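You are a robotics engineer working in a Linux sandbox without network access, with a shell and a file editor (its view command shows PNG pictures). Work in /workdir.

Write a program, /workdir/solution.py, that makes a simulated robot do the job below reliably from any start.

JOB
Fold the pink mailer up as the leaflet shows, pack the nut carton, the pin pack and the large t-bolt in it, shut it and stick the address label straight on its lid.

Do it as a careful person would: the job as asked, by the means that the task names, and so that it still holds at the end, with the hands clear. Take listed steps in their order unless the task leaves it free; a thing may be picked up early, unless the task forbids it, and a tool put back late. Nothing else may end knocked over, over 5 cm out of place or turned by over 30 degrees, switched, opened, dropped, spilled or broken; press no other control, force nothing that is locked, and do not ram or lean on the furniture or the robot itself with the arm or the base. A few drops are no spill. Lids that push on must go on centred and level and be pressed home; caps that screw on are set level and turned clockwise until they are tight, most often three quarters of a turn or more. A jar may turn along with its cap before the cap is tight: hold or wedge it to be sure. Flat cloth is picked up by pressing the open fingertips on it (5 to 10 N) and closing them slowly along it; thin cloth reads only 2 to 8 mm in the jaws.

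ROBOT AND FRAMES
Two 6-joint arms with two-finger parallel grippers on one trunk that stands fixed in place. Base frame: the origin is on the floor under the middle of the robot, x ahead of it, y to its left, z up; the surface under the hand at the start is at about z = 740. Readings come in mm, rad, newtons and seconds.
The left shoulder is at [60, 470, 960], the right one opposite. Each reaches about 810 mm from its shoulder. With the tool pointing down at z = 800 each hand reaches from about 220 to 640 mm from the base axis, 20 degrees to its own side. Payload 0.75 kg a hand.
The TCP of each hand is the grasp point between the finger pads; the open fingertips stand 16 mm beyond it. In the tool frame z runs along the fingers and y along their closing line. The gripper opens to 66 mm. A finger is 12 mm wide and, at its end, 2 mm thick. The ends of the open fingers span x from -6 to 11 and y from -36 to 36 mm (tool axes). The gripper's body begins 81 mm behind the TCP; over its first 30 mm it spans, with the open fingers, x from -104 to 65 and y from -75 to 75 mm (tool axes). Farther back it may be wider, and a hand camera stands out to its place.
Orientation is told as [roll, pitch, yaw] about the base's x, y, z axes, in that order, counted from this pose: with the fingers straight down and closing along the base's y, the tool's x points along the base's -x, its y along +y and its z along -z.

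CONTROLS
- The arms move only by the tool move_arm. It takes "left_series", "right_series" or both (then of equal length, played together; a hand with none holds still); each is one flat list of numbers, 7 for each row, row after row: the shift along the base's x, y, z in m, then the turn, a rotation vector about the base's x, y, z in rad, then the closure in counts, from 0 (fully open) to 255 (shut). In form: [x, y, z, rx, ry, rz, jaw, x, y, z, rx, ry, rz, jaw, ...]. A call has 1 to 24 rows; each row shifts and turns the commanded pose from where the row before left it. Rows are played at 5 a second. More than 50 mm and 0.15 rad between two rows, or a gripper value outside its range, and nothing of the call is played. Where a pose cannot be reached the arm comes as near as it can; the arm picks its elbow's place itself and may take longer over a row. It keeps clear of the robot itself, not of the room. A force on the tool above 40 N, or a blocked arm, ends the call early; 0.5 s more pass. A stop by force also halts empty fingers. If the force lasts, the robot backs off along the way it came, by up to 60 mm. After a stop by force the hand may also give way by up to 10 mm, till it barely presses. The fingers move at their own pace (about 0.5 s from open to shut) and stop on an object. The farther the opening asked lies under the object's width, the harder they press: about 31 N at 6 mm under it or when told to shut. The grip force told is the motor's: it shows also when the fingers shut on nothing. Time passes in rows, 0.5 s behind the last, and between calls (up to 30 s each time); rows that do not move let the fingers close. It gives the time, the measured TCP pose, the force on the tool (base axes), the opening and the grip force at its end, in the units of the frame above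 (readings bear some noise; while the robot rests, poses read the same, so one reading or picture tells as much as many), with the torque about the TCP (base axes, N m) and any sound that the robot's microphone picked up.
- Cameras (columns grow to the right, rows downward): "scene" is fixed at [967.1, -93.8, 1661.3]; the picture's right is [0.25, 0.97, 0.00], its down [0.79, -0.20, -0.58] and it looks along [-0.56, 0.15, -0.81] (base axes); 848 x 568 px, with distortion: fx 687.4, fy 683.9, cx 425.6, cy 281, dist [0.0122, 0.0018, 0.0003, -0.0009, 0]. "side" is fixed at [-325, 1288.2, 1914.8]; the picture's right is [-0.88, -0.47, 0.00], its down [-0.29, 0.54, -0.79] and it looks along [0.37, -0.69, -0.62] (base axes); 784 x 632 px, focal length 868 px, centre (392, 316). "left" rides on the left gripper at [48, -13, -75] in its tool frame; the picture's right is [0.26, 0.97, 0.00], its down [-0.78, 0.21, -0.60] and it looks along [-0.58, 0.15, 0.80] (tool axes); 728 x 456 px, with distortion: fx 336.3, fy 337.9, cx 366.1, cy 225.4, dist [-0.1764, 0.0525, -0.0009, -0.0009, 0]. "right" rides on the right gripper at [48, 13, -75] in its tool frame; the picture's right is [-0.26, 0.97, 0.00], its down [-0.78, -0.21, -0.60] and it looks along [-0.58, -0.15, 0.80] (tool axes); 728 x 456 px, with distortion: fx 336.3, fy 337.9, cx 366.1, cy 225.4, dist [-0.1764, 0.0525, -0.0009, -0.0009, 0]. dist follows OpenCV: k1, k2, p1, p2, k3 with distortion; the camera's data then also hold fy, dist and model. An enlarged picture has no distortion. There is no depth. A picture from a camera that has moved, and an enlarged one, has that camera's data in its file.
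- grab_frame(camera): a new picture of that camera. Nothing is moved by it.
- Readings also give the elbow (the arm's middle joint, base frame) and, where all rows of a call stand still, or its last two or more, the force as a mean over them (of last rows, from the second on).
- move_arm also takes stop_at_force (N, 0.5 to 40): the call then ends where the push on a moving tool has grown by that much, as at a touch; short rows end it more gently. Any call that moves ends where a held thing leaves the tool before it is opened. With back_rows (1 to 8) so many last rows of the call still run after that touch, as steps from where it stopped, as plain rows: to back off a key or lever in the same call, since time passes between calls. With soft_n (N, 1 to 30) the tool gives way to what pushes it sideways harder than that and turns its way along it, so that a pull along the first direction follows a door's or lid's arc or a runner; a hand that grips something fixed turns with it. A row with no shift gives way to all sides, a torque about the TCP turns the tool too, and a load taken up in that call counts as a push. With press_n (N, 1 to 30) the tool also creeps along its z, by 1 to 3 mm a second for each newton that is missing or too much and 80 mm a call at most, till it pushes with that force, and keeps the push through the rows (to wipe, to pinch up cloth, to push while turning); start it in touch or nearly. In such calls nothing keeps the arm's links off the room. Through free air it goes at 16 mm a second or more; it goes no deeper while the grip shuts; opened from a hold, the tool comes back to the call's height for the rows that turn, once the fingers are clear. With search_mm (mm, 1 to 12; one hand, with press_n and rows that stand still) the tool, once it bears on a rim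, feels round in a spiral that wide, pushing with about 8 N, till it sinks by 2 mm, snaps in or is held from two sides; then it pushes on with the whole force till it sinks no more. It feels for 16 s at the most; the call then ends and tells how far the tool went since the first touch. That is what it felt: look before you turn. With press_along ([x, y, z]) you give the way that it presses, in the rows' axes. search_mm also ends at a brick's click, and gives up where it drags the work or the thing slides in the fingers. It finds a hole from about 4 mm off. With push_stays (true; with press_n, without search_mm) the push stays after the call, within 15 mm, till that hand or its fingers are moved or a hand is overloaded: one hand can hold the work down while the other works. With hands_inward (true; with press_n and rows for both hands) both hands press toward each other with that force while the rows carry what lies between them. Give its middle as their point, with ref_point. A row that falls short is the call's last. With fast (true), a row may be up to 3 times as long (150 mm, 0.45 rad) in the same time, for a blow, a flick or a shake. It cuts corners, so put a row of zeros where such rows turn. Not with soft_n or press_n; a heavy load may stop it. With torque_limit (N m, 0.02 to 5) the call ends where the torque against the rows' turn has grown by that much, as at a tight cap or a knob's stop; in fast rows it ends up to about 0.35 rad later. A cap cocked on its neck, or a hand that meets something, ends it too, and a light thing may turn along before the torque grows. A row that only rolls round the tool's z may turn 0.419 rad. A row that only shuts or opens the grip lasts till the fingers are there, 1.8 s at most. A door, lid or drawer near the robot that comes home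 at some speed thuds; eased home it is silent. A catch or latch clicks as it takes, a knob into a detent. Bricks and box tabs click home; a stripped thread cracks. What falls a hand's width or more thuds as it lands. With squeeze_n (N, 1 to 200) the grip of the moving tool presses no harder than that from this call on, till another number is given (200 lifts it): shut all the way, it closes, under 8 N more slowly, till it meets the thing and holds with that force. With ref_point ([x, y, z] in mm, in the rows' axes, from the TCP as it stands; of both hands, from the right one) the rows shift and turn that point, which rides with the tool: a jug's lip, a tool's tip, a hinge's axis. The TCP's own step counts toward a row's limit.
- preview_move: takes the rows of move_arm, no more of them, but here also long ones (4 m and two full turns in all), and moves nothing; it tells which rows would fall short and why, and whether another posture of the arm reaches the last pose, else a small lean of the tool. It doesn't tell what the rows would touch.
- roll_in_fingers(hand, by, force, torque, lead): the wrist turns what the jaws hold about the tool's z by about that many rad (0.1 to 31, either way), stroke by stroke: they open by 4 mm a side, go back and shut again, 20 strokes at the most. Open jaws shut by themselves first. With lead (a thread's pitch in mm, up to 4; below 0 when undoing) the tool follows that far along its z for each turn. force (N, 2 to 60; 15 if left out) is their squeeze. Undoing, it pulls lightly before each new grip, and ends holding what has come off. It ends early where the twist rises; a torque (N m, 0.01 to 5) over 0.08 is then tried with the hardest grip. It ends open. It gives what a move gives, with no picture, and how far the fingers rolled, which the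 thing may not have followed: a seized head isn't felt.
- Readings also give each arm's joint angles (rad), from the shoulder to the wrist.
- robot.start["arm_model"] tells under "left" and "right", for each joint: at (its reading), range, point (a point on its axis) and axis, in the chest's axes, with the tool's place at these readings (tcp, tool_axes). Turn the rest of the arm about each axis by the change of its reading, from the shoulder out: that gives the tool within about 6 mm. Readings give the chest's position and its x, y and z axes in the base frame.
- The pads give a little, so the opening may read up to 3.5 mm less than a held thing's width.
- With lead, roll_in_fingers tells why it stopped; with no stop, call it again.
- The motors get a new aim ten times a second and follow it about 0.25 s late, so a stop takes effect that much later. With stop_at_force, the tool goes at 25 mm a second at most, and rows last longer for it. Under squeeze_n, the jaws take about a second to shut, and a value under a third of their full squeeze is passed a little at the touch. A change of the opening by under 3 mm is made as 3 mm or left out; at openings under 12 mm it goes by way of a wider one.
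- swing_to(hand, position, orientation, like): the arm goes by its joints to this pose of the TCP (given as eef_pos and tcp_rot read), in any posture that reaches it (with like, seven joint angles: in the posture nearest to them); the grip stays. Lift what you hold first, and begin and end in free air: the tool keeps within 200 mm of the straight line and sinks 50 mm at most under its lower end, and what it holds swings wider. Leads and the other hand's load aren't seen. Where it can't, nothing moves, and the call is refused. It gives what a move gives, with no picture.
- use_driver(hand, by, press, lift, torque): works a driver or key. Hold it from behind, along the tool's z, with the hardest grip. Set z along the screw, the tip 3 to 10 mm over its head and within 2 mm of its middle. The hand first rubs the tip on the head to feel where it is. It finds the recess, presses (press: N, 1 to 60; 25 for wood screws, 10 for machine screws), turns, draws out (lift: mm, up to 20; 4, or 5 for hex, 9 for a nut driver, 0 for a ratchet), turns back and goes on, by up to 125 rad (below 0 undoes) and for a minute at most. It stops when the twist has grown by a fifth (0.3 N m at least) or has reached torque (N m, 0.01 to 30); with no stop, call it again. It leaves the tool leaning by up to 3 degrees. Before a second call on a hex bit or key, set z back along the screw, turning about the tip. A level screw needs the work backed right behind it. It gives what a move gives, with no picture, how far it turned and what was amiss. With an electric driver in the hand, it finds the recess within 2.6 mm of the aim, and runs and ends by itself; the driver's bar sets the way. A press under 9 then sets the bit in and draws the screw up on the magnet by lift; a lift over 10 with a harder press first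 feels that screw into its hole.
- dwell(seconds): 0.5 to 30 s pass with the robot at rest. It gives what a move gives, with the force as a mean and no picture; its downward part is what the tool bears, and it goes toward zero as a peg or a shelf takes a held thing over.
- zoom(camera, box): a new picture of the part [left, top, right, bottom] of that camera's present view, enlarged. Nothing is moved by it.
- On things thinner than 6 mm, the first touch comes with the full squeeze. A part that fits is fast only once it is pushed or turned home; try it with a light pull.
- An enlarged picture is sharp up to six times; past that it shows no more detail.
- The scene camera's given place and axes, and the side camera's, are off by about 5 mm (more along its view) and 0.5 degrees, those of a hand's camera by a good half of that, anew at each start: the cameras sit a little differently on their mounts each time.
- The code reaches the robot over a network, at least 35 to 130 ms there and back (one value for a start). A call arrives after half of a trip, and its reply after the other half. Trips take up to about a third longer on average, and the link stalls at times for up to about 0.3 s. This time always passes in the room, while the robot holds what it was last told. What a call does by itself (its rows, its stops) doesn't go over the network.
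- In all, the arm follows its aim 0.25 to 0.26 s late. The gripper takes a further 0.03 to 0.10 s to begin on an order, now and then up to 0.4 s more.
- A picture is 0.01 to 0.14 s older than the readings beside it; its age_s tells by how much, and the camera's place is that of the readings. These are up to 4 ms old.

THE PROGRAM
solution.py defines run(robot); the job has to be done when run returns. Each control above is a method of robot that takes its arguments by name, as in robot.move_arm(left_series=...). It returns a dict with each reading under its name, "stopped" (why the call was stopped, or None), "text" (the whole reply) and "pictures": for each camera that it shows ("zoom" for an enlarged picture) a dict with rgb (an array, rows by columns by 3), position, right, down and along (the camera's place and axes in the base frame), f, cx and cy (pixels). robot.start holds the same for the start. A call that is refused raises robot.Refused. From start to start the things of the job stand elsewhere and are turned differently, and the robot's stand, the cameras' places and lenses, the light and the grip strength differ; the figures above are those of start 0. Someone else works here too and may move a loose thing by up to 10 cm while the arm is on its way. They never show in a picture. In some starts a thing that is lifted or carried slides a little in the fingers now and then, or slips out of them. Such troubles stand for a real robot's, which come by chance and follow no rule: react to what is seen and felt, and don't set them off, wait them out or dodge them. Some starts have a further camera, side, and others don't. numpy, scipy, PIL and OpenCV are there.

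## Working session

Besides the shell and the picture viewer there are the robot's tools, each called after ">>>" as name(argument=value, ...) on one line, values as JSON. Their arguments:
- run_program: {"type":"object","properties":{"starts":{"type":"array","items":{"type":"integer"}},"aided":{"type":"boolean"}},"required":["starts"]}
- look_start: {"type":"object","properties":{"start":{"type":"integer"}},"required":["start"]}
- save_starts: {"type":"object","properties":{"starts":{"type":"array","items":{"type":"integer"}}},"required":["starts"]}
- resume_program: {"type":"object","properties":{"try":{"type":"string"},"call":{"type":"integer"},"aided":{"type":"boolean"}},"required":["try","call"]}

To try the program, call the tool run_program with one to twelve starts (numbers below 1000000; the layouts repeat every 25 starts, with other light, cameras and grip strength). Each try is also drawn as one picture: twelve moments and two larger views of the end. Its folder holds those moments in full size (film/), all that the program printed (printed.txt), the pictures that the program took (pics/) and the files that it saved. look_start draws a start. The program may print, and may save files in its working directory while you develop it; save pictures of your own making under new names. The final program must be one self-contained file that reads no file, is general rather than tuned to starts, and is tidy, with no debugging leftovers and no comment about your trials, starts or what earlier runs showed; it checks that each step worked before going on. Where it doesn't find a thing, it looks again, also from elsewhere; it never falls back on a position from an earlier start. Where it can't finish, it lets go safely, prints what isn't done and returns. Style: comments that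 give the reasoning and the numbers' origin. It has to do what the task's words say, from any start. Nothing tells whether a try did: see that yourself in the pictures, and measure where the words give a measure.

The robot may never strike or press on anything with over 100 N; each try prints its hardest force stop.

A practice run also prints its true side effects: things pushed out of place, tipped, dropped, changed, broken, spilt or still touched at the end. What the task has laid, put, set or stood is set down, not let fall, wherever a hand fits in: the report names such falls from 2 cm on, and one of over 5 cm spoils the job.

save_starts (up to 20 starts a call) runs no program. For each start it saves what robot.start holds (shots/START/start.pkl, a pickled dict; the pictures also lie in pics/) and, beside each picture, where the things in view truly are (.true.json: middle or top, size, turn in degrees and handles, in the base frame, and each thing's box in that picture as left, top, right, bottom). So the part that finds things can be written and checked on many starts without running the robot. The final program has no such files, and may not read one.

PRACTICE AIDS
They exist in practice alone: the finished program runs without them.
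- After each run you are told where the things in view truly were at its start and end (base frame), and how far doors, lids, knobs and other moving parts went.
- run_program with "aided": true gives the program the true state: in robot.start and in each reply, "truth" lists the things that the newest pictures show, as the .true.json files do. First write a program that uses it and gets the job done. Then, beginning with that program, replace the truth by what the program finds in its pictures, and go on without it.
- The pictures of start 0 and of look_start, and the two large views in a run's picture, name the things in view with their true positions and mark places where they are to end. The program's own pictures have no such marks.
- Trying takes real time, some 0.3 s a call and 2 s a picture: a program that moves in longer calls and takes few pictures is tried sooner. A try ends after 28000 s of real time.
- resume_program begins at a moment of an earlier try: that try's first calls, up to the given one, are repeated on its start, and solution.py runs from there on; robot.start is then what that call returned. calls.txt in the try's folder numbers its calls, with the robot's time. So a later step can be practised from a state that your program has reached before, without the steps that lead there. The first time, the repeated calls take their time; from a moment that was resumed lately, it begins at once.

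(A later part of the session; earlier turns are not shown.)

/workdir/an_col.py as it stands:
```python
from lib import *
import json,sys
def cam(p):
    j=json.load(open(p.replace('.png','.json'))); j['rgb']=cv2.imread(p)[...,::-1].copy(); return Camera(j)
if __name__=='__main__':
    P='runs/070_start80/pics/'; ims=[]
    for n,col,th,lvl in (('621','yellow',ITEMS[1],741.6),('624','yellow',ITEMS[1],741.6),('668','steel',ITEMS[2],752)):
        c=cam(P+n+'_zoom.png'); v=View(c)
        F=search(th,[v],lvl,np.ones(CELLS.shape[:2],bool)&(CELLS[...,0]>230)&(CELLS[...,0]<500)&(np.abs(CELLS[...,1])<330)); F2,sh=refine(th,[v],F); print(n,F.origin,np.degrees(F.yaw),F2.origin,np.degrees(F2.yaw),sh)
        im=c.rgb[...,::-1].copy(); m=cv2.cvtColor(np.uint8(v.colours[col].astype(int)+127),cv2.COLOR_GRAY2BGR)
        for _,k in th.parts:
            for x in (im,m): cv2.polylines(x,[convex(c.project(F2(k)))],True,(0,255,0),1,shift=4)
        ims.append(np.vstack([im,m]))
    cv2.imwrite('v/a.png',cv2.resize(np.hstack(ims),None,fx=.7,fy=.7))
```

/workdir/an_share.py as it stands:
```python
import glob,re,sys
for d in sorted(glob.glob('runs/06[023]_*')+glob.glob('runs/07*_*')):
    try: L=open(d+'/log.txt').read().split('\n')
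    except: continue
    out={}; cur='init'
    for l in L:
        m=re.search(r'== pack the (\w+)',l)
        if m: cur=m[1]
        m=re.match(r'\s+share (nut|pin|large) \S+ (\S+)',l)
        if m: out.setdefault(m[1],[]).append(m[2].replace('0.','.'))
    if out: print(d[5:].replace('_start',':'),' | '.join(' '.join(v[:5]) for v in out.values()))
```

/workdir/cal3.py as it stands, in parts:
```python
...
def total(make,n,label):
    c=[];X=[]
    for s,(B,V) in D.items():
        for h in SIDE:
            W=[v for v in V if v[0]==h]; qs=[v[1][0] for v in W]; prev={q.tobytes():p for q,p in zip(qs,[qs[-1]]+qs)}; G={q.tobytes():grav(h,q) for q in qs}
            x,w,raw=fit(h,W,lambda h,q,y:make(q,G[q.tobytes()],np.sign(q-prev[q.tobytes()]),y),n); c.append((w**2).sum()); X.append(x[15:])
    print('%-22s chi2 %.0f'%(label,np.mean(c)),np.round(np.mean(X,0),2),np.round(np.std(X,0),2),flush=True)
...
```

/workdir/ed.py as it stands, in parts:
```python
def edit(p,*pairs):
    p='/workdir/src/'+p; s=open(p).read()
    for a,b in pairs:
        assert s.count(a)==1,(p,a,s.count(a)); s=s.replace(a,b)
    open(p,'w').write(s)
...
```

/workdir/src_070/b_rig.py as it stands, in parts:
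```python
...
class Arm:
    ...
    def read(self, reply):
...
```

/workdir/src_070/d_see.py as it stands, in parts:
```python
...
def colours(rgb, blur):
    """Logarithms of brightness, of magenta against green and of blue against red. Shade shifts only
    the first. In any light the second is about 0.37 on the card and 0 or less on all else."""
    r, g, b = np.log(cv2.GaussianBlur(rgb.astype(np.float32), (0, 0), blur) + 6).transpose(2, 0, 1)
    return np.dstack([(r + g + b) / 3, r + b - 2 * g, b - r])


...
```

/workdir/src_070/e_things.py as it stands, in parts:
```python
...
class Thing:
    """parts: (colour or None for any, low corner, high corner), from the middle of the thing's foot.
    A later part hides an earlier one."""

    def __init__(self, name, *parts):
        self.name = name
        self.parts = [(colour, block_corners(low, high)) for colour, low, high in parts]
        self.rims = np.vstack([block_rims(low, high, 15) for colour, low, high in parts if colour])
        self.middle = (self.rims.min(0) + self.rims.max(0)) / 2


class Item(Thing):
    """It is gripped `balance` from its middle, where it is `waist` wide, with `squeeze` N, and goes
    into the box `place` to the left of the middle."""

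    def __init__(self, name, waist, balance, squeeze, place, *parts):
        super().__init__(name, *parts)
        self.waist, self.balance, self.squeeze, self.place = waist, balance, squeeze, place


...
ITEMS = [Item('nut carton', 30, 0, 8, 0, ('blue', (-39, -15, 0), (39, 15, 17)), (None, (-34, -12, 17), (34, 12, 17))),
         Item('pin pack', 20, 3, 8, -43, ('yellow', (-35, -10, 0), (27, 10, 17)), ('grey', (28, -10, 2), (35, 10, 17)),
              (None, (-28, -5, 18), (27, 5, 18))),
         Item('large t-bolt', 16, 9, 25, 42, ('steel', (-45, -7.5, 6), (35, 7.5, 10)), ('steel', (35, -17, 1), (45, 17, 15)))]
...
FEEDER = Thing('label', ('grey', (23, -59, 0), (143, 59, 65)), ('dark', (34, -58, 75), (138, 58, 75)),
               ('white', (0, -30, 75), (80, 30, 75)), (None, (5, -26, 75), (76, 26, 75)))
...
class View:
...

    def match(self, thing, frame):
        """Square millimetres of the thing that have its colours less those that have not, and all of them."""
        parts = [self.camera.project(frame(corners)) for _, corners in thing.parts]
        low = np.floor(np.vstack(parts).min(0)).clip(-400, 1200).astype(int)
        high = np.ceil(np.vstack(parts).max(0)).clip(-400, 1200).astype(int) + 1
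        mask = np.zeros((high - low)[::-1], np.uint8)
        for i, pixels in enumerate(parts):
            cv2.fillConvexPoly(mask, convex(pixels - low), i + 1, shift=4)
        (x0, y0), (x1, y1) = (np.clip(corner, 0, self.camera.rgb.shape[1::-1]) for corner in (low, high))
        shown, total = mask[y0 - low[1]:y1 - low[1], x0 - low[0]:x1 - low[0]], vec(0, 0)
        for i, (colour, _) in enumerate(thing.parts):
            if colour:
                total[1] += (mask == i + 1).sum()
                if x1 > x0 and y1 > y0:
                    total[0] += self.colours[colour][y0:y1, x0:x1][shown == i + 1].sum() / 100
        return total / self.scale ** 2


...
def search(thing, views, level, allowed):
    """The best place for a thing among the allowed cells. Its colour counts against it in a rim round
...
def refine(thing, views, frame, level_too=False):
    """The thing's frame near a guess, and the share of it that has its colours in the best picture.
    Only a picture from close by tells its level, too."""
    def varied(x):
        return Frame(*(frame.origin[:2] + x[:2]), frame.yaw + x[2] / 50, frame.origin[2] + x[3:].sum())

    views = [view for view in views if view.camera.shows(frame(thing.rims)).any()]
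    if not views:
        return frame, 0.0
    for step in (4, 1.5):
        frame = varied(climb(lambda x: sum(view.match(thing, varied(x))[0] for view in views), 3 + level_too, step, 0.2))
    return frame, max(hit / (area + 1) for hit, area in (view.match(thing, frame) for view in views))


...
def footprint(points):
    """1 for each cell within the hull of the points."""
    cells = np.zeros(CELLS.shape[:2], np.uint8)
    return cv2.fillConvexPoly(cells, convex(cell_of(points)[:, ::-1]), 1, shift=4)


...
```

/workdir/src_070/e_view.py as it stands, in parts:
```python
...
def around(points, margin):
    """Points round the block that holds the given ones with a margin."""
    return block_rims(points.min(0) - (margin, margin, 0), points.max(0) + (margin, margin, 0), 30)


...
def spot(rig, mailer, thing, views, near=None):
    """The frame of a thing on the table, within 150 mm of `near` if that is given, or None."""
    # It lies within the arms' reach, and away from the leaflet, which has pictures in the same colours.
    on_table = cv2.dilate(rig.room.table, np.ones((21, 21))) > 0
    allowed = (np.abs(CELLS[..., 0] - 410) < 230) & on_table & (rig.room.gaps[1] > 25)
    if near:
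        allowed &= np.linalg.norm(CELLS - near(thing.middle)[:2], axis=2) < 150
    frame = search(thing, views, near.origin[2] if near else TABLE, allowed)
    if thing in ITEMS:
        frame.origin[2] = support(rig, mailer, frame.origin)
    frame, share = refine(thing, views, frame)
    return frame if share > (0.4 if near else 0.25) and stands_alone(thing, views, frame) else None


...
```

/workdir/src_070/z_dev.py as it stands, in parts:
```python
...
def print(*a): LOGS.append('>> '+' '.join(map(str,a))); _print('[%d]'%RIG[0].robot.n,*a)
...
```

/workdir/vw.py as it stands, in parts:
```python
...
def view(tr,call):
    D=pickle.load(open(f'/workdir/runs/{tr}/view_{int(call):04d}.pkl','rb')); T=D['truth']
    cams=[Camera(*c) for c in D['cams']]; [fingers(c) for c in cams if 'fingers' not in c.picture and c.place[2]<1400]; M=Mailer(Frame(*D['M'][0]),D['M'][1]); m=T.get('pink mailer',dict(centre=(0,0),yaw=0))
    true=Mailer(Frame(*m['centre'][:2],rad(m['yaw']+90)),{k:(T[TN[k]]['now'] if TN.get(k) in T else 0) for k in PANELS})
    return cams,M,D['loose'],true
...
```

```bash
cd /workdir; export PYTHONPATH=$PYTHONPATH:/workdir; cat > /tmp/e3.py <<'EOF'
from ed import *
edit('e_things.py',
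('''    A later part hides an earlier one."""

''','''    A later part hides an earlier one. `strict` is how much a lack of its colours tells against the thing."""
    strict = 1.0

'''),
('''    into the box `place` to the left of the middle."""

''','''    into the box `place` to the left of the middle. Its glossy flanks mirror what lies round it."""
    strict = 0.4

'''),
('''    def match(self, thing, frame):''','''    def match(self, thing, frame, strict=1.0):'''),
('''                    total[0] += self.colours[colour][y0:y1, x0:x1][shown == i + 1].sum() / 100
''','''                    values = self.colours[colour][y0:y1, x0:x1][shown == i + 1] / 100
                    total[0] += np.maximum(values, strict * values).sum()
'''),
('''(view.match(thing, frame) for view in views))
''','''(view.match(thing, frame, thing.strict) for view in views))
'''))
edit('e_view.py',
('''    if near:
        allowed &=''','''    # The grey feeder would pass for steel.
    if thing in ITEMS and FEEDER in rig.room.frames:
        allowed &= footprint(rig.room.frames[FEEDER](around(FEEDER.rims, 35))) == 0
    if near:
        allowed &='''))
EOF
python /tmp/e3.py; python an_col.py; python an_share.py | tail -20; grep -n "refine(\|\.match(" src/*.py
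```

```text
621 [410.  -95.  741.6] 350.0 [ 413.9 -100.5  741.6] 351.4450063830184 0.423007913900759
624 [412.5 -70.  741.6] 350.0 [413.5 -65.9 741.6] 350.298831235084 0.4750009815341908
668 [287.5 227.5 752. ] 90.0 [289.7 228.5 752. ] 92.64676736985349 0.4827036989984612
062:45 .92 .93 .92 .81 | .83 .89 .86 .22 | .87 .86 .84 .56
062:46 .90 .92 .91 .75 | .76 .85 .86 .33 | .68 .65 .53 .70
062:47 .93 .90 .97 .81 | .80 .88 .84 .29 | .94 .89 .87 .53
062:49 .68 | .65 | .38
063:53 .88 .90 .74 .77 | .69 .82 .58 .25 | .89 .79 .67 .69
063:56 .86 .87 .89 .84 | .38 .00 .00 .53 .15 | .92 .90 .78 .66
063:57 .91 .92 .90 .74 | .75 .84 .83 .24 | .63 .63 .53 .84
063:62 .90 .90 .85 .82 | .73 .86 .82 .18 .37 | .79 .80 .74 .72
063:63 .85 .88 .93 .83 | .72 .85 .55 .26 | .93 .87 .91 .69
063:64 .76 .79 .89 .74 | .77 .86 .77 .34 | .71 .66 .46 .78
063:68 .92 .92 .97 .82 | .81 .87 .91 .24 | .93 .85 .83 .49
063:74 .75 | .67 | .72
070:75 .91 .93 .94 .80 | .83 .87 .86 .29 | .82 .79 .66 .68
070:77 .86 .88 .93 .69 | .75 .82 .84 .22 | .59 .54 .48 .51
070:79 .89 .90 .78 .76 | .83 .83 .82 .28 | .57 .60 .50 .99
070:80 .71 .74 .87 .64 | .67 .78 .75 .18 .13 | .48 .36 -.38 .00 .40
070:81 .84 .85 .86 .79 | .45 .83 .85 .33 | .79 .74 .64 .62
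070:83 .94 .92 .96 .82 | .77 .86 .73 .27 | .87 .83 .66 .82
070:85 .79 .86 .92 .71 | .90 .86 .80 .35 | .70 .62 .66 .52
070:99 .79 .84 .89 .81 | .70 .68 .62 .82 .24 | .76 .65 .67 .60
src/e_things.py:145:def refine(thing, views, frame, level_too=False):
src/e_things.py:155:        frame = varied(climb(lambda x: sum(view.match(thing, varied(x))[0] for view in views), 3 + level_too, step, 0.2))
src/e_things.py:156:    return frame, max(hit / (area + 1) for hit, area in (view.match(thing, frame, thing.strict) for view in views))
src/e_view.py:168:    here, *others = (sum(view.match(thing, each)[0] for view in views) for each in (frame, *beside))
src/e_view.py:185:    frame, share = refine(thing, views, frame)
src/e_view.py:195:            frame, share = refine(item, views, search(item, views, TABLE + CARD, footprint(floor) > 0))
src/g_pack.py:10:    seen, share = refine(thing, [view_from(rig, hand)], frame)
src/h_label.py:50:    seen, share = refine(LABEL, views, place)
src/h_label.py:110:            rig.check(view.match(WHITE_LABEL, label)[0] > 0, 'the label is not where it should be')
src/h_label.py:112:            seen = refine(WHITE_LABEL, [view], label, level_too=True)[0]
src/z_dev.py:82:def refine(th,v,f,**k):
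```

```bash
cd /workdir; sed -n 1,330p src/f_fold.py
```

```text
# ---------------------------------------------------------------------------------------------
# Folding. Each stroke is a function from an option (where to take hold, how to turn the hand) to
# waypoints. The planner chooses the option, and the same waypoints are then played.
# A hold has options(hand), stroke(hand, option), take and release; see Press.
# ---------------------------------------------------------------------------------------------
def leaning_axes(lean, closing):
    """Tool axes with the hand's body leaning over by the level vector `lean` (its length in rad)."""
    return tool_axes(-turn(cross(UP, lean)) @ UP, closing)


def axes_across(closing, sideways, flip):
    """Tool axes for fingers that close exactly along `closing` and point as far down as that lets
    them, then swung by `sideways` about that line. flip (+1 or -1) is one of the two ways round."""
    closing = unit(closing)
    level = unit(cross(UP, closing))
    return tool_axes(cross(level, closing) * np.cos(sideways) - level * np.sin(sideways), flip * closing)


def finger_way(point, axes, finger, opening, order=None, push=(0, 0, 0)):
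    """The waypoint that sets the lower corner of one fingertip (+1 or -1 along the tool's y) at a point."""
    corner = axes[:, 1] * finger * opening / 2 - axes[:, 0] * 5.5 * np.clip(axes[2, 0] / 0.05, -1, 1)
    return Way(point - corner, axes, jaw_for(opening if order is None else order), push, cross(corner, push))


def pair_way(first, second, sideways, flip, order=None, push=(0, 0, 0)):
    """The waypoint that sets the two fingertips at two points."""
    opening = np.linalg.norm(first - second)
    return Way((first + second) / 2, axes_across(first - second, sideways, flip),
               jaw_for(opening if order is None else order), push)


def backed_off(way, by):
    """The waypoint so many mm higher."""
    return Way(way.tip + by * UP, way.axes, way.jaw)


def swings(most, step=0.2):
    """Options (cost, (sideways, flip)) for axes_across; upright is cheapest."""
    return [(s * s, (s, flip)) for s in np.arange(-most, most + 0.01, step) for flip in (1, -1)]


def on_own_side(*spots):
    """Spots (u, v) for the left hand, and their mirror images for the right."""
    return {hand: [(u, v * s) for u, v in spots] for hand, s in SIDE.items()}


class Press:
    """Holds the mailer by pressing shut fingertips on the flat card, at one of the spots (u, v) that
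    are given for the hand that holds. Coming down, it also sets a tipped blank back on its base."""

    def __init__(self, mailer, spots, force=20, height=CARD):
        self.mailer, self.spots, self.force, self.height = mailer, spots, force, height
        self.touched = [] if height == CARD else list(PANELS)[1:]

    def options(self, hand):
        # Spots beyond the base lie on a side wall, and serve only while that is flat.
        spots = [spot for spot in self.spots[hand] if abs(spot[1]) < 85 or self.mailer.angles[hand + ' outer'] < 10]
        return [(0.15 * i + 0.6 * lean ** 2 + 0.2 * bearing ** 2, (spot, lean, bearing, yaw))
                for i, spot in enumerate(spots) for lean in (0.15, 0.35, 0.55, 0.75)
                for bearing in (-0.9, -0.45, 0, 0.45, 0.9) for yaw in np.arange(8) * np.pi / 4]

    def stroke(self, hand, option):
        spot, lean, bearing, yaw = option
        point = self.mailer.frame(*spot, self.height)
        toward = about_z(bearing) @ unit((shoulder(hand) - point) * (1, 1, 0))
        way = finger_way(point, leaning_axes(lean * toward, about_z(yaw) @ toward), 0, 0)
        return [backed_off(way, 95 if self.mailer.is_tipped() else 40), way]

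    def take(self, rig, hand, way):
        rig.move({hand: backed_off(way, 6)}, step=6 if self.mailer.is_tipped() else 15)
        rig.settle([hand], 2.5, 1)
        rig.move({hand: [way, Way(push=-self.force * UP)]}, step=4, free=False, rest=1)

    def release(self, rig, hand):
        way = rig[hand].goal
        rig.move({hand: [Way(), backed_off(way, 8)]}, step=4, free=False)
        rig.move({hand: backed_off(way, 40)})


class Pinch:
    """Holds the mailer by pinching a standing panel at one of the spots (u, v) and pressing it down."""
    force = 12

    def __init__(self, mailer, name, spots, opening=30, touched=(), centre=None):
        self.mailer, self.name, self.spots, self.opening = mailer, name, spots, opening
        self.touched, self.centre = [name, *touched], centre

    def options(self, hand):
        return [(0.15 * i + 0.6 * cost, (spot, swing)) for i, spot in enumerate(self.spots) for cost, swing in swings(0.8, 0.1)]

    def stroke(self, hand, option):
        spot, swing = option
        normal = self.mailer.placing(self.name)[0][:, 2]
        way = Way(self.mailer.point(self.name, flat(spot)), axes_across(normal, *swing), jaw_for(self.opening))
        return [backed_off(way, by) for by in (55, 36, 18, 0)]

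    def take(self, rig, hand, way):
        rig.move({hand: way}, step=12, squeeze_n=30)
        rig.settle([hand], 1.5, 2)
        rig.move({hand: [Way(jaw=SHUT)] * 5}, free=False)
        bear(rig, hand, way.tip if self.centre is None else self.centre, self.force)

    def release(self, rig, hand):
        let_go(rig, hand, self.opening)


def wall_pinch(mailer, side):
    """A hold on a finished side wall."""
    s = SIDE[side]
    return Pinch(mailer, side + ' outer', [(u, s * (85.5 + 32)) for u in (-25, -10, -35)], 26,
                 [side + part for part in (' top', ' inner', ' front ear', ' back ear')], mailer.frame(-10, 55 * s, 0))


def with_holder(rig, hands, mailer, name, options, stroke, hold, angles, touched=()):
    """Plans a stroke of one of the hands that takes a panel through the given angles, sets the other
    hand on the mailer and brings the first to the stroke's start. Gives that hand and its option."""
    card, rest = mailer.cloud(), mailer.cloud([*family(name), *hold.touched, *touched])
    swept = np.vstack([mailer.bent({name: a}).cloud(hold.touched) for a in angles])
    grips = {h: Stroke(rig, h, hold.options(h), functools.partial(hold.stroke, h), swept) for h in map(other_hand, hands)}
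    hand, work, grip = best_pair(rig, [Stroke(rig, h, options, stroke, rest) for h in hands], grips, name)
    holder = other_hand(hand)
    if min(p.gap_to_arm(posed_now(rig[hand])) for p in grip.poses) < 30:
        go_home(rig, hand, card)
    travel(rig, holder, grip.poses[0].q, grip.poses[0].way.jaw, card)
    hold.take(rig, holder, grip.poses[-1].way)
    travel(rig, hand, work.poses[0].q, work.poses[0].way.jaw, card)
    return hand, work.option


class Crease:
    """Places in the plane across a crease that lies on the table, at a distance `along` it."""

    def __init__(self, mailer, name, along=0.0):
        _, point, out, _ = PANELS[name]
        self.out = mailer.frame.way(*out, 0)
        self.line = cross(UP, self.out)
        self.origin = mailer.frame(flat(point)) + along * self.line

    def ray(self, angle):
        """The direction in which the panel points at an angle."""
        return self.out * np.cos(rad(angle)) + UP * np.sin(rad(angle))

    def at(self, angle, radius):
        return self.origin + radius * self.ray(angle)


def felt_height(rig, hand, point, way):
    """Presses the fingertip that a waypoint has at a point down there, and tells how much too high it reads."""
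    rig.move({hand: [backed_off(way, 5), way]}, step=8, free=False, rest=2)
    tip, axes = rig[hand].pose()
    rig.move({hand: backed_off(way, 6)}, step=8, free=False)
    return (tip + axes @ way.axes.T @ (point - way.tip) - point)[2]


def come_off(rig, hand, mailer, way, finger, crease):
    """Lifts the hand from a waypoint. A fingertip that was pressed hard can be stuck in the card and
    take it along. It is then set down again and prised out by rocking it from side to side."""
    point = way.tip + finger * way.axes[:, 1] * opening_at(way.jaw) / 2
    lifted = Mailer(Frame(*mailer.frame.origin[:2], mailer.frame.yaw, TABLE + 65), mailer.angles)
    for rock in (0.25, 0.35, 0.45, None):
        rig.move({hand: backed_off(way, 70)})
        sight = rig.real and Sight(rig.look(hand), point)
        if not sight or sight.overlap(mailer) > sight.overlap(lifted):
            return
        rig.check(rock, 'the mailer sticks to a finger')
        spins = [turn(by * rock * crease.out) for by in (0, 1, -1, 0)]
        rig.move({hand: backed_off(way, 15)}, step=15)
        rig.move({hand: [Way(point + (3 + 6 * rock) * UP + spin @ (way.tip - point), spin @ way.axes) for spin in spins]},
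                 step=8, free=False)


def pinch_lift(rig, mailer, name, length, places, behind, end, squeeze):
    """Raises a panel that lies flat. One finger presses the card down just behind the crease, the
    other closes on the cut edge, and the hand rolls over the first with the edge stuck to the second.
    length: from the crease to that edge; places: along the crease; behind: from the crease to the first
    finger; end: the angle to lift to, where the edge is about to slip off."""
    # The first finger holds by friction, so it has to press well over the squeeze.
    press = min(1.8 * squeeze, 18) * -UP

    def ways(option, shift=np.zeros(3), level=0.0):
        along, (sideways, flip) = option
        crease = Crease(mailer, name, along)
        pivot = crease.at(0, -behind) + CARD / 2 * UP

        def way(tilt, opening, order=None, push=(0, 0, 0)):
            return finger_way(pivot + shift, axes_across(crease.ray(tilt + level), sideways, flip), -flip, opening, order, push)

        # The outer finger stands a card's thickness lower, and bears 4 N.
        tilt, order = -np.degrees(CARD / 66), length + behind - 15
        rest, standing, closed = way(tilt, 66), way(tilt, 66, 66, press), way(tilt, length + behind, order, press)
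        for w in standing, closed:
            w.push, w.twist = w.push - 4 * UP, w.twist + cross(33 * crease.out, -4 * UP)
        lift = []
        for angle in np.r_[0, 2, np.arange(5, end + 1, 5)]:
            edge = crease.at(angle, length) - pivot
            tilt, span = np.degrees(np.arctan2(edge[2], edge @ crease.out)) - 0.7, np.linalg.norm(edge)
            lift.append(way(tilt, span, order, press))
        release = [way(tilt, span + 4, None, press)] * 3 + [way(tilt, span + 4), backed_off(way(tilt, span + 4), 12)]
        return [backed_off(rest, 45), backed_off(rest, 5)], [rest, standing], [closed] * 5, lift, release

    def stroke(option):
        land, down, _, lift, release = ways(option)
        return [land[0], down[0], lift[len(lift) // 2], release[-1]]

    # Swung farther over, a fingertip meets the edge with its very corner only, and rides over it.
    options = [(0.1 * i + 5 * cost, (along, swing)) for i, along in enumerate(places) for cost, swing in swings(0.5, 0.1)
               if Crease(mailer, name, along).at(0, 66)[0] > rig.room.edge + 12]
    card = mailer.cloud()
    hand, plan = best_hand(rig, SIDE, options, stroke, mailer.cloud(leave_out=[name]), name)
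    along, swing = plan.option
    crease = Crease(mailer, name, along)
    go_home(rig, other_hand(hand), card)
    travel(rig, hand, plan.poses[0].q, OPEN, card)
    rig.move({hand: backed_off(plan.poses[1].way, 12)}, step=12, squeeze_n=squeeze)
    # Both fingers have to bear, which takes a hand that is level to a degree. So each feels its ground first.
    outer, inner = (felt_height(rig, hand, point, finger_way(point, axes_across(crease.ray(-5 * finger), *swing),
                                                             finger * swing[1], 66, push=-12 * UP))
                    for finger, point in ((1, crease.at(0, 40) + CARD / 2 * UP), (-1, crease.at(0, -behind - 2) + CARD / 2 * UP)))
    rig.check(max(abs(outer), abs(inner)) < 7, f'the {name} does not lie where it should')
    for shift in (0, 2, 4):
        land, down, close, lift, release = ways(plan.option, shift * crease.out + inner * UP, np.degrees((outer - inner) / 66))
        rig.move({hand: land[1]}, step=12)
        rig.settle([hand])
        rig.move({hand: down}, step=3, free=False, rest=1)
        rig.move({hand: close}, free=False)
        if not rig.real or rig[hand].opening > length + behind - 8:
            break
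        # The outer finger stood on the card and has missed its edge.
        rig.move({hand: [Way(), backed_off(close[0], 6), land[1]]}, step=4, free=False, rest=2)
    else:
        raise Trouble(f'the fingers miss the edge of the {name}')
    rig.move({hand: lift}, step=4, free=False, rest=5)
    rig.move({hand: release}, step=6, free=False)
    come_off(rig, hand, mailer, release[-2], -swing[1], crease)


def sweep(rig, mailer, name, places, hold, path, angles, turn_at, seconds):
    """Pushes a raised panel over with the inner face of the trailing finger. path(crease) gives
    (place of that fingertip, opening, lean of the hand, push)."""
    def ways(option):
        along, (sideways, flip) = option
        crease = Crease(mailer, name, along)
        return [finger_way(point, axes_across(crease.ray(-lean), sideways, flip), flip, opening, push=push)
                for point, opening, lean, push in path(crease)]

    def stroke(option):
        way = ways(option)
        return [backed_off(way[0], 45), *way[::3], backed_off(way[-1], 30)]

    options = [(0.1 * i + 2 * cost, (along, swing)) for i, along in enumerate(places) for cost, swing in swings(0.6)]
    hand, option = with_holder(rig, SIDE, mailer, name, options, stroke, hold, angles)
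    way = ways(option)
    rig.move({hand: way[0]}, step=12)
    rig.settle([hand], 1.5, 2)
    rig.move({hand: way[1:turn_at]}, step=12, free=False)
    if seconds:
        rig.wait(seconds)
    rig.move({hand: way[turn_at:]}, step=16, free=False)
    rig.move({hand: backed_off(way[-1], 45)})
    hold.release(rig, other_hand(hand))


def fold_over(rig, mailer, name, length, places, spots, end, seconds, inset=12):
    """Folds a raised panel right over, since a crease keeps only about half of its bend."""
    start = mailer.angles[name]
    depth = min(inset, length * np.sin(rad(start)) - 3)

    def path(crease):
        # The finger comes down outside the edge, pushes it up and over, and leads the panel back as it springs.
        yield crease.at(start, length) - depth * UP + 7 * crease.out, 66, 10, np.zeros(3)
        for a in np.r_[start, start, start + 3, np.linspace(start + 8, 90, 9)]:
            yield (crease.at(a, length) - np.interp(a, (start, 70), (depth, inset)) * UP, np.interp(a, (50, 90), (66, 30)),
                   np.interp(a, (50, 90), (10, 3)), -np.interp(a, (15, 30, 70), (5.5, 4, 1)) * crease.out)
        for a in np.linspace(100, end, 8):
            yield (crease.at(a, length - inset) + np.interp(a, (120, 180), (0, CARD * 1.5)) * UP, 24, 3,
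                   np.interp(a, (160, 178), (length / 25, 4)) * crease.ray(a + 90))
        for a in np.linspace(end, 75, 6):
            yield crease.at(a, length - inset) + CARD * 1.5 * UP, np.interp(a, (75, 110), (36, 24)), 3, np.zeros(3)

    sweep(rig, mailer, name, places, Press(mailer, spots), path, np.linspace(start, end, 5), 21, seconds)


def fold_front(rig, mailer):
    """Held for some seconds, a crease keeps 0.59 of its bend. This one has to keep 86 to 91 degrees, or
    the side walls cannot be rolled in. If it came out short before, it is folded that much farther."""
    angle = mailer.angles['front']
    end = 150 + (min(88 - angle, 6) / 0.59 if angle > 70 else 0)
    fold_over(rig, mailer, 'front', 58.3, (-35, 35, -55, 55, -70, 70), on_own_side((22, 20), (22, 50)), end, 8)


def fold_back_ear(rig, side, mailer):
    """Folded flat, an ear comes back to a right angle."""
    # A side wall holds down only the ear next to it.
    spots = on_own_side((80, 20), (30, 20), (30, 50))
    spots[side] += on_own_side((30, 110), (-30, 125))[side]
    fold_over(rig, mailer, side + ' back ear', 49, (0,), spots, 178, 0.5, inset=10)


def fold_front_ear(rig, hand, mailer):
    """One finger stays outside the standing front wall while the other swings round the corner and
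    pinches the ear against the wall's inside."""
    s, name = SIDE[hand], hand + ' front ear'
    mailer = mailer.bent({'front': 82})

    def place(inward, beyond):
        return mailer.point('front', (-53.5 - 31, s * (83.7 + beyond), CARD / 2 + inward))

    behind = 40 * np.sin(rad(min(mailer.angles[name], 0))) - 23
    # The two fingertips, each as (inward from the wall, beyond the ear's crease).
    pairs = [((behind, 30), (-22, -32)), ((0, 30), (-20, -28)), ((18, 22), (-16, -26)), ((28, 6), (-12, -26)),
             ((27, -11), (-7, -26)), ((17, -23), (-3, -26)), ((8, -26), (-1, -26))]

    def ways(option):
        lean, flip = option
        level = [pair_way(place(*a), place(*b), 0, flip) for a, b in pairs]
        return [Way(w.tip, turn(cross(UP, lean * mailer.frame.way(0, s, 0))) @ w.axes, w.jaw) for w in level]

    def stroke(option):
        way = ways(option)
        return [backed_off(way[0], 45), *way[::2], backed_off(way[-1], 45)]

    hold = Pinch(mailer.bent({'front': 80}), 'front', [(-101, -v * s) for v in (44, 54)], 24)
    options = [(lean + 4 * lean ** 2, (lean, flip)) for lean in (0, 0.1, 0.2, 0.3, 0.4) for flip in (1, -1)]
    way = ways(with_holder(rig, [hand], mailer, name, options, stroke, hold, (0, 90))[1])
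    rig.move({hand: way[0]}, step=15, squeeze_n=20)
    rig.move({hand: way[1:] + [Way(jaw=SHUT)] * 5}, step=14, free=False)
    rig.move({hand: way[-1:1:-1]}, step=16, free=False)
    rig.move({hand: backed_off(way[2], 45)})
```

```bash
cd /workdir; cat an_lift.py; python an_lift.py all | cut -c1-220 | tail -70
```

```text
import re,glob,sys,numpy as np
rows=[]
for f in sorted(glob.glob('runs/06[0-9]_start*/log.txt')+glob.glob('runs/059_start*/log.txt')):
    L=open(f).read().split('\n'); last=None
    for i,l in enumerate(L):
        m=re.match(r'\s*(\d+)\s+\d+s seen \(([-\d.]+) ([-\d.]+) ([-\d.]+)\)',l)
        if m: last=[float(x) for x in m.groups()]
        m=re.match(r'\s*(\d+) == lift the (.*) (\d)',l)
        if m and last:
            name=m.group(2); p=re.search(r' ([lr]) \(\[(.*)\], ([\d.]+)\)',L[i+1])
            if not p: continue
            for k in L[i+1:i+14]:
                q=re.match(r'\s*(\d+)\s+\d+s seen \(([-\d.]+) ([-\d.]+) ([-\d.]+)\).*? (?:lbe|rbe|li|ri|front)=(-?\d+)',k)
                if q: break
            else: continue
            new=[float(x) for x in q.groups()]; s=1 if 'left' in name else -1
            pt={'ear':(78,100*s),'ner':(0,175*s),'ont':(-80,0)}[name[-3:]]
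            def P(a): c,n=np.cos(np.radians(a[3])),np.sin(np.radians(a[3])); return np.array([a[1]+c*pt[0]-n*pt[1],a[2]+n*pt[0]+c*pt[1]]),np.array([-n,c])*s if name!='front' else -np.array([c,n])
            (a,o),(b,_)=P(last),P(new); felt=[float(x.split()[1]) for x in L[i+2:i+4] if 'felt' in x]
            rows.append((name,p.group(1),f[5:-8],m.group(3),a.round(),last[3],p.group(2),int(new[4]),round((b-a)@o),int(new[0]-last[0]),felt))
for r in sorted(rows,key=lambda r:(r[0],r[1],r[7])):
    if sys.argv[1] in r[0]: print(*r)
import collections
S=collections.defaultdict(list)
for r in rows:
    o=[float(x) for x in r[6].split(',')]; kind=r[0].split()[-1]
    S[(r[0] if kind!='inner' else r[0],r[1],round(o[1],1)+0.0,o[2])].append(r[7])
if sys.argv[1]=='all':
    for k in sorted(S): print(k,S[k])
('front', 'l', -0.5, 1.0) [14, 11]
('front', 'l', -0.2, -1.0) [7]
('front', 'l', -0.2, 1.0) [13, 9, 0, 15, 12, 12, 5, 4, 9, 16, 10, 13, 5, 14, 15]
('front', 'l', -0.1, 1.0) [8, 7]
('front', 'r', -0.2, 1.0) [12]
('front', 'r', -0.1, 1.0) [8, 4, 8, 6]
('front', 'r', 0.0, 1.0) [1, 0, 15, 9, 12, 1, 7, 14, 1, 9, 1]
('front', 'r', 0.1, 1.0) [10]
('front', 'r', 0.2, 1.0) [0, 10, 1, 3, 12]
('front', 'r', 0.3, 1.0) [12]
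('left back ear', 'l', 0.3, -1.0) [13]
('left back ear', 'l', 0.4, 1.0) [14, 11]
('left back ear', 'l', 0.5, 1.0) [12, 8, 2, 10, 15, 14, 14, 13, 16, 12, 10, 14, 13, 15, 9, 13, 11, 2, 16]
('left back ear', 'r', -0.1, -1.0) [10, 2]
('left back ear', 'r', -0.1, 1.0) [5, 7, 7, 5, 10]
('left back ear', 'r', 0.0, 1.0) [1, 1, 5, 14]
('left back ear', 'r', 0.1, -1.0) [0, 8, 6, 9]
('left back ear', 'r', 0.1, 1.0) [5, 12, 13, 10]
('left back ear', 'r', 0.2, -1.0) [9, 1]
('left back ear', 'r', 0.2, 1.0) [12]
('left back ear', 'r', 0.3, -1.0) [10, -2, 2]
('left back ear', 'r', 0.4, 1.0) [8]
('left inner', 'l', 0.1, -1.0) [21, 14, 19, 22, 18, 20, 19, 19, 17, 5, 18, 17]
('left inner', 'l', 0.1, 1.0) [19, 21]
('left inner', 'l', 0.2, -1.0) [12, 20, 18]
('left inner', 'l', 0.2, 1.0) [21]
('left inner', 'l', 0.3, -1.0) [18, 16, 17]
('left inner', 'l', 0.3, 1.0) [18]
('left inner', 'l', 0.4, -1.0) [15, 21, 17, 18]
('left inner', 'l', 0.5, -1.0) [20, 21, 18, 17, 16, 12]
('right back ear', 'r', -0.4, -1.0) [15]
('right back ear', 'r', -0.3, -1.0) [2]
('right back ear', 'r', -0.3, 1.0) [14, 15, 22, 17, 15, 13, 21, 14, 16, 13]
('right back ear', 'r', -0.2, 1.0) [13, 14, 6, 19, 13, 13]
('right back ear', 'r', -0.1, 1.0) [21, 14]
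('right back ear', 'r', 0.0, -1.0) [0, 4, 15, 6, 18, 0, 4, 15, 13, 7, 17, 15, 14, 5, 17, 1, 13]
('right back ear', 'r', 0.0, 1.0) [13, 87, 87, 6, 16]
('right inner', 'r', -0.1, 1.0) [0]
('right inner', 'r', 0.0, -1.0) [20, 21, 18, 19, 21, 17, 19, 19, 20, 21, 19, 21, 17, 18, 19, 19, 18, 20, 18]
('right inner', 'r', 0.0, 1.0) [20, 19, 18]
('right inner', 'r', 0.1, -1.0) [19, 19, 18]
('right inner', 'r', 0.2, -1.0) [19, 17, 19]
('right inner', 'r', 0.3, -1.0) [18]
('right inner', 'r', 0.4, -1.0) [17]
('right inner', 'r', 0.4, 1.0) [19]
```

```bash
cd /workdir; grep -v "share\|felt" runs/070_start99/log.txt | cut -c1-170 | sed -n 1,130p
```

```text
calibrated [2. 5. 3. 1. 3. 3. 1. 4. 5. 4. 3. 2. 3. 2.] [ 325.5 -200.6  740. ] -25.9
  38 located board [415.6 162.2 740. ] 264 None
  47 located label [ 402.4 -445.2  740. ] 325 None
   table [ 165. -720.] [757.5 407.5]
  54   94s seen (326.3 -200.8 -26.1)  sh [0.96, 0.9]
  PLACE [ 310. -110.] -32 edge 165.0 cpu 26
     plan mailer l ([-25.0, 120.0, 0.55, -0.45, 3.93], 0.8) ([165.0, -55.0, 0.15, 0.0, 3.14], 0.5)
  74  149s seen (309.5 -118.8 -29.7)  sh [0.96, 0.97]
     plan mailer l ([5.0, 115.0, 0.35, 0.0, 3.93], 0.1) ([5.0, -115.0, 0.15, 0.9, 3.14], 0.3)
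  93  183s seen (312.2 -111.1 -30.5)  sh [0.95, 0.97]
  93 == lift the left inner 1
     plan left inner l ([0.0, 0.4, -1.0], 2.0)
 113  221s seen (314.9 -106.6 -30.5) li=16 sh [0.97, 0.98]
 113 == lift the right inner 1
     plan right inner r ([0.0, 0.4, -1.0], 0.8)
 135  260s seen (312.9 -109.5 -30.3) ri=8 sh [0.96, 0.97]
 135 == lift the right inner 2
     plan right inner r ([0.0, 0.4, -1.0], 0.8)
 157  299s seen (312.6 -110.2 -30.5) ri=11 sh [0.96, 0.98]
 157 == lift the right inner 3
     plan right inner r ([0.0, 0.4, -1.0], 0.8)
   ! call 169 stopped in row 3 (right hand): the force on the tool passed its limit at 42 N (the readings are from after the stop); the commande
   trouble in pinch_lift 1834 ('l dP [1.4 1.8 5.2] F [ 1. -1.  0.] op 64.7', array([291.4, 126.8, 955.2])) ('r dP [0. 0. 0.] F [-4. -9. 39.] op 59.4', array([ 218.7, -261
>> lift the right inner: a move was stopped: stopped in row 3 (right hand): the force on the tool passed its limit at 42 N (the readings are from after the stop); the com
 176  327s seen (325.1 -97.3 -31.2) ri=5 sh [0.97, 0.97]
 176 == lift the right inner 4
     plan right inner r ([0.0, 0.3, -1.0], 0.5)
   ! call 188 stopped in row 3 (right hand): the force on the tool passed its limit at 40 N (the readings are from after the stop); the commande
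   trouble in pinch_lift 1834 ('l dP [1.4 1.8 5.2] F [ 0. -1. -1.] op 64.7', array([291.4, 126.8, 955.2])) ('r dP [0. 0. 0.] F [ -7. -10.  37.] op 61.1', array([ 229.2, -
>> lift the right inner: a move was stopped: stopped in row 3 (right hand): the force on the tool passed its limit at 40 N (the readings are from after the stop); the com
 195  355s seen (331.9 -84.6 -33.3) ri=5 sh [0.97, 0.97]
 195 == lift the right inner 5
     plan right inner r ([0.0, 0.3, -1.0], 0.5)
   ! call 206 stopped in row 4 (right hand): the force on the tool passed its limit at 40 N (the readings are from after the stop); the commande
   trouble in pinch_lift 1833 ('l dP [1.4 1.8 6. ] F [ 0. -1.  0.] op 64.7', array([291.4, 126.8, 956. ])) ('r dP [0. 0. 0.] F [0. 1. 4.] op 66.0', array([ 230.5, -228.6,
>> lift the right inner: a move was stopped: stopped in row 4 (right hand): the force on the tool passed its limit at 40 N (the readings are from after the stop); the com
 213  383s seen (346.8 -73.6 -35.7) ri=7 sh [0.98, 0.95]
 213 == lift the right inner 6
     plan right inner r ([0.0, 0.2, -1.0], 0.2)
 235  422s seen (347.3 -73.4 -36.2) ri=25 sh [0.98, 0.96]
 235 == lift the front 1
     plan front r ([-40.0, 0.1, 1.0], 0.1)
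 256  459s seen (346.2 -73.2 -35.8) front=3 sh [0.98, 0.97]
 256 == lift the front 2
     plan front r ([-40.0, 0.1, 1.0], 0.1)
 277  495s seen (344.5 -72.3 -35.8) front=4 sh [0.98, 0.96]
 277 == lift the front 3
     plan front r ([-40.0, 0.1, 1.0], 0.1)
 298  531s seen (344.4 -73.8 -35.4) front=3 sh [0.98, 0.97]
 298 == lift the front 4
     plan front r ([-40.0, 0.1, 1.0], 0.1)
 319  567s seen (343.0 -75.0 -35.4) front=1 sh [0.98, 0.97]
 319 == lift the front 5
     plan front r ([-40.0, 0.1, 1.0], 0.1)
 339  602s seen (342.7 -74.8 -35.3) front=2 sh [0.98, 0.97]
 339 == lift the front 6
     plan front r ([-40.0, 0.1, 1.0], 0.1)
 360  638s seen (341.6 -74.0 -35.0) front=5 sh [0.97, 0.97]
 360 == lift the front 7
     plan front r ([-40.0, 0.1, 1.0], 0.1)
 381  674s seen (341.5 -74.8 -34.9) front=2 sh [0.97, 0.97]
 381 == lift the front 8
     plan front r ([-40.0, 0.1, 1.0], 0.1)
 400  709s seen (341.0 -75.2 -35.0) front=8 sh [0.98, 0.97]
 400 == fold the front 1
     plan front l ([-70.0, -0.4, 1.0], 1.1) ([22.0, -50.0, 0.15, 0.45, 3.14], 0.2)
 419  759s seen (343.2 -77.6 -36.8) front=87 lfe=-6 rfe=-7 sh [0.96, 0.97]
  PLACE [280. -70.] 8 edge 165.0 cpu 64
     plan mailer l ([5.0, 115.0, 0.35, 0.0, 3.93], 0.1) ([5.0, -115.0, 0.15, 0.45, 3.14], 0.2)
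 437  808s seen (322.9 -71.7 -21.2)  sh [0.95, 0.97]
     plan mailer l ([5.0, 115.0, 0.15, 0.0, 4.71], 0.0) ([5.0, -115.0, 0.15, 0.45, 3.93], 0.1)
 460  846s seen (311.2 -66.7 -8.9)  sh [0.93, 0.97]
     plan mailer l ([5.0, 115.0, 0.15, 0.0, 4.71], 0.0) ([5.0, -115.0, 0.15, 0.45, 3.93], 0.1)
 479  879s seen (293.3 -71.1 0.9)  sh [0.96, 0.97]
     plan mailer l ([5.0, 115.0, 0.15, 0.0, 4.71], 0.0) ([5.0, -115.0, 0.15, 0.45, 3.93], 0.1)
 498  911s seen (287.1 -67.2 4.2)  sh [0.96, 0.97]
     plan mailer l ([5.0, 115.0, 0.15, 0.0, 5.5], 0.0) ([5.0, -115.0, 0.15, 0.45, 3.93], 0.1)
 517  944s seen (282.1 -70.7 5.8)  sh [0.97, 0.97]
 517 == lift the left back ear 1
     plan left back ear r ([0.0, 0.3, -1.0], 2.2)
 538  979s seen (287.5 -76.5 7.7) lbe=2 sh [0.97, 0.97]
 538 == lift the left back ear 2
     plan left back ear r ([0.0, 0.3, -1.0], 1.8)
 558 1014s seen (293.3 -84.5 11.2) lbe=3 sh [0.96, 0.96]
 558 == lift the left back ear 3
     plan left back ear r ([0.0, 0.3, -1.0], 1.6)
 577 1047s seen (302.4 -101.1 16.8) lbe=8 sh [0.96, 0.96]
  PLACE [280. -70.] 8 edge 165.0 cpu 83
     plan mailer l ([5.0, 115.0, 0.15, 0.0, 5.5], 0.0) ([5.0, -115.0, 0.15, -0.45, 5.5], 0.1)
 596 1093s seen (276.9 -72.5 7.9)  sh [0.98, 0.97]
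 596 == fold the left back ear 1
     plan left back ear l ([0.0, 0.2, 1.0], 1.0) ([30.0, -50.0, 0.75, 0.45, 3.93], 1.1)
 615 1133s seen (277.8 -70.9 7.9) lbe=8 sh [0.97, 0.97]
 615 == fold the left back ear 2
     plan left back ear l ([0.0, 0.2, 1.0], 0.9) ([30.0, -50.0, 0.75, 0.45, 3.93], 1.1)
 634 1173s seen (277.7 -71.0 7.9) lbe=11 sh [0.97, 0.97]
 634 == fold the left back ear 3
     plan left back ear l ([0.0, 0.2, 1.0], 0.9) ([30.0, -50.0, 0.75, 0.45, 3.93], 1.1)
 654 1215s seen (277.8 -71.2 7.6) lbe=11 sh [0.98, 0.97]
 654 == fold the left back ear 4
     plan left back ear l ([0.0, 0.2, 1.0], 0.9) ([30.0, -50.0, 0.75, 0.45, 3.93], 1.1)
 673 1254s seen (278.1 -70.5 7.3) lbe=11 sh [0.97, 0.97]
 673 == fold the left back ear 5
     plan left back ear l ([0.0, 0.2, 1.0], 0.9) ([30.0, -50.0, 0.75, 0.45, 3.93], 1.1)
 691 1293s seen (279.1 -70.2 7.5) lbe=99 sh [0.97, 0.97]
 691 == lift the right back ear 1
     plan right back ear r ([0.0, -0.0, -1.0], 0.0)
 709 1326s seen (279.4 -69.3 6.8) rbe=6 sh [0.97, 0.97]
 709 == lift the right back ear 2
     plan right back ear r ([0.0, -0.0, -1.0], 0.0)
 730 1361s seen (278.7 -66.8 6.2) rbe=17 sh [0.97, 0.98]
 730 == fold the right back ear 1
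     plan right back ear r ([0.0, 0.4, -1.0], 0.9) ([30.0, 50.0, 0.35, 0.45, 5.5], 1.0)
 750 1404s seen (278.7 -65.7 6.2) rbe=96 sh [0.97, 0.97]
 750 == lift the back 1
     plan back r ([-8, 44, 1], 1.9) ([-25.0, 130.0, 0.35, -0.9, 3.93], 0.6)
 768 1444s seen (280.0 -65.8 7.1) back=21 sh [0.97]
     plan back r ([-8, 44, 1], 1.9)
 781 1475s seen (282.3 -65.3 7.3) back=33 sh [0.97]
     plan back r ([-12.06, 44.0, 1.0], 0.3)
 794 1508s seen (282.0 -65.5 7.4) back=43 sh [0.97]
 800 1514s seen (281.8 -66.2 7.7) back=43 sh [0.97, 0.97]
  PLACE [ 370. -100.] 28 edge 165.0 cpu 120
     plan mailer l ([5.0, 115.0, 0.15, 0.0, 4.71], 0.0) ([5.0, -115.0, 0.15, 0.45, 3.93], 0.1)
 819 1560s seen (325.2 -79.8 25.5)  sh [0.98, 0.95]
     plan mailer l ([5.0, 115.0, 0.15, 0.0, 4.71], 0.0) ([5.0, -115.0, 0.15, 0.0, 4.71], 0.0)
 838 1592s seen (329.5 -81.5 27.3)  sh [0.97, 0.96]
     plan mailer l ([5.0, 115.0, 0.15, 0.0, 4.71], 0.0) ([5.0, -115.0, 0.15, 0.0, 3.14], 0.0)
 859 1630s seen (371.3 -99.6 28.5)  sh [0.98, 0.94]
 859 == fold the left front ear 1
```

```bash
cd /workdir; cat > an_fold.py <<'EOF'
import re,glob,collections
S=collections.defaultdict(list)
for f in sorted(glob.glob('runs/0[67][0-9]_start*/log.txt')):
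    L=open(f).read().split('\n'); ang={}
    for i,l in enumerate(L):
        for k,v in re.findall(r' (lbe|rbe|front)=(-?\d+)',l if ' seen ' in l else ''): ang[k]=int(v)
        m=re.match(r'\s*(\d+) == fold the (front|left back ear|right back ear) (\d+)$',l)
        if m:
            k={'f':'front','l':'lbe','r':'rbe'}[m[2][0]]
            nxt=next((re.search(r' %s=(-?\d+)'%k,x) for x in L[i+1:i+12] if ' seen ' in x),None)
            if nxt and k in ang: S[k[-2:],ang[k]].append(f[5:-8].replace('_start',':')+'='+nxt[1] if int(nxt[1])<60 else '+')
for k in sorted(S):
    if k[1]<60: print(k,S[k].count('+'),[x for x in S[k] if x!='+'])
EOF
python an_fold.py; for d in runs/063_* runs/070_*; do grep -h "retries" $d/printed.txt | cut -c1-260; done
```

```text
('be', 8) 0 ['063:64=6', '070:99=8', '070:99=11']
('be', 9) 3 []
('be', 10) 3 ['063:64=11', '063:64=12']
('be', 11) 6 ['063:53=11', '063:64=6', '070:99=11', '070:99=11']
('be', 12) 5 []
('be', 13) 14 ['063:74=11']
('be', 14) 11 []
('be', 15) 7 []
('be', 16) 6 []
('be', 17) 4 []
('be', 19) 1 []
('nt', 6) 1 []
('nt', 7) 3 []
('nt', 8) 3 []
('nt', 9) 4 []
('nt', 10) 2 []
('nt', 11) 1 []
('nt', 12) 7 []
('nt', 13) 2 []
('nt', 14) 4 []
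('nt', 15) 2 []
('nt', 16) 1 []
end: call 763 t 1564 cpu 90 retries [('lift the front', 2), ('fold the left back ear', 2), ('fold the left front ear', 2), ('fold the left wing', 2)] last press the label down
end: call 904 t 1903 cpu 118 retries [('lift the left inner', 2), ('fold the left wing', 2), ('fold the right wing', 2), ('stick the label on', 6)] last press the label down
end: call 729 t 1500 cpu 82 retries [('lift the left back ear', 2)] last press the label down
end: call 738 t 1532 cpu 88 retries [('fold the left wing', 2)] last press the label down
end: call 846 t 1788 cpu 187 retries [('fold the right front ear', 2)] last press the label down
end: call 1004 t 2107 cpu 192 retries [('lift the left back ear', 3), ('fold the left back ear', 5), ('fold the right wing', 3)] last press the label down
end: call 1163 t 2316 cpu 139 retries [('lift the front', 2), ('lift the left back ear', 6), ('lift the right back ear', 2), ('fold the left wing', 3), ('fold the right wing', 3)] last press the label down
end: call 621 t 1173 cpu 107 retries [('lift the front', 2), ('lift the left back ear', 3), ('lift the right back ear', 2), ('fold the right back ear', 2)] last fold the right front ear
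end: call 711 t 1537 cpu 127 retries [('lift the front', 2)] last press the label down
end: call 779 t 1623 cpu 112 retries [] last press the label down
end: call 582 t 1222 cpu 88 retries [('fold the left front ear', 2)] last pack the large t-bolt
end: call 704 t 1427 cpu 394 retries [('lift the right back ear', 2), ('pack the pin pack', 2), ('pack the large t-bolt', 13)] last pack the large t-bolt
end: call 709 t 1466 cpu 98 retries [('lift the right back ear', 2)] last press the label down
end: call 727 t 1548 cpu 108 retries [] last press the label down
end: call 710 t 1486 cpu 91 retries [] last press the label down
end: call 1260 t 2514 cpu 161 retries [('lift the right inner', 6), ('lift the front', 8), ('lift the left back ear', 3), ('fold the left back ear', 5), ('lift the right back ear', 2), ('fold the left wing', 2)] last press the label down
```

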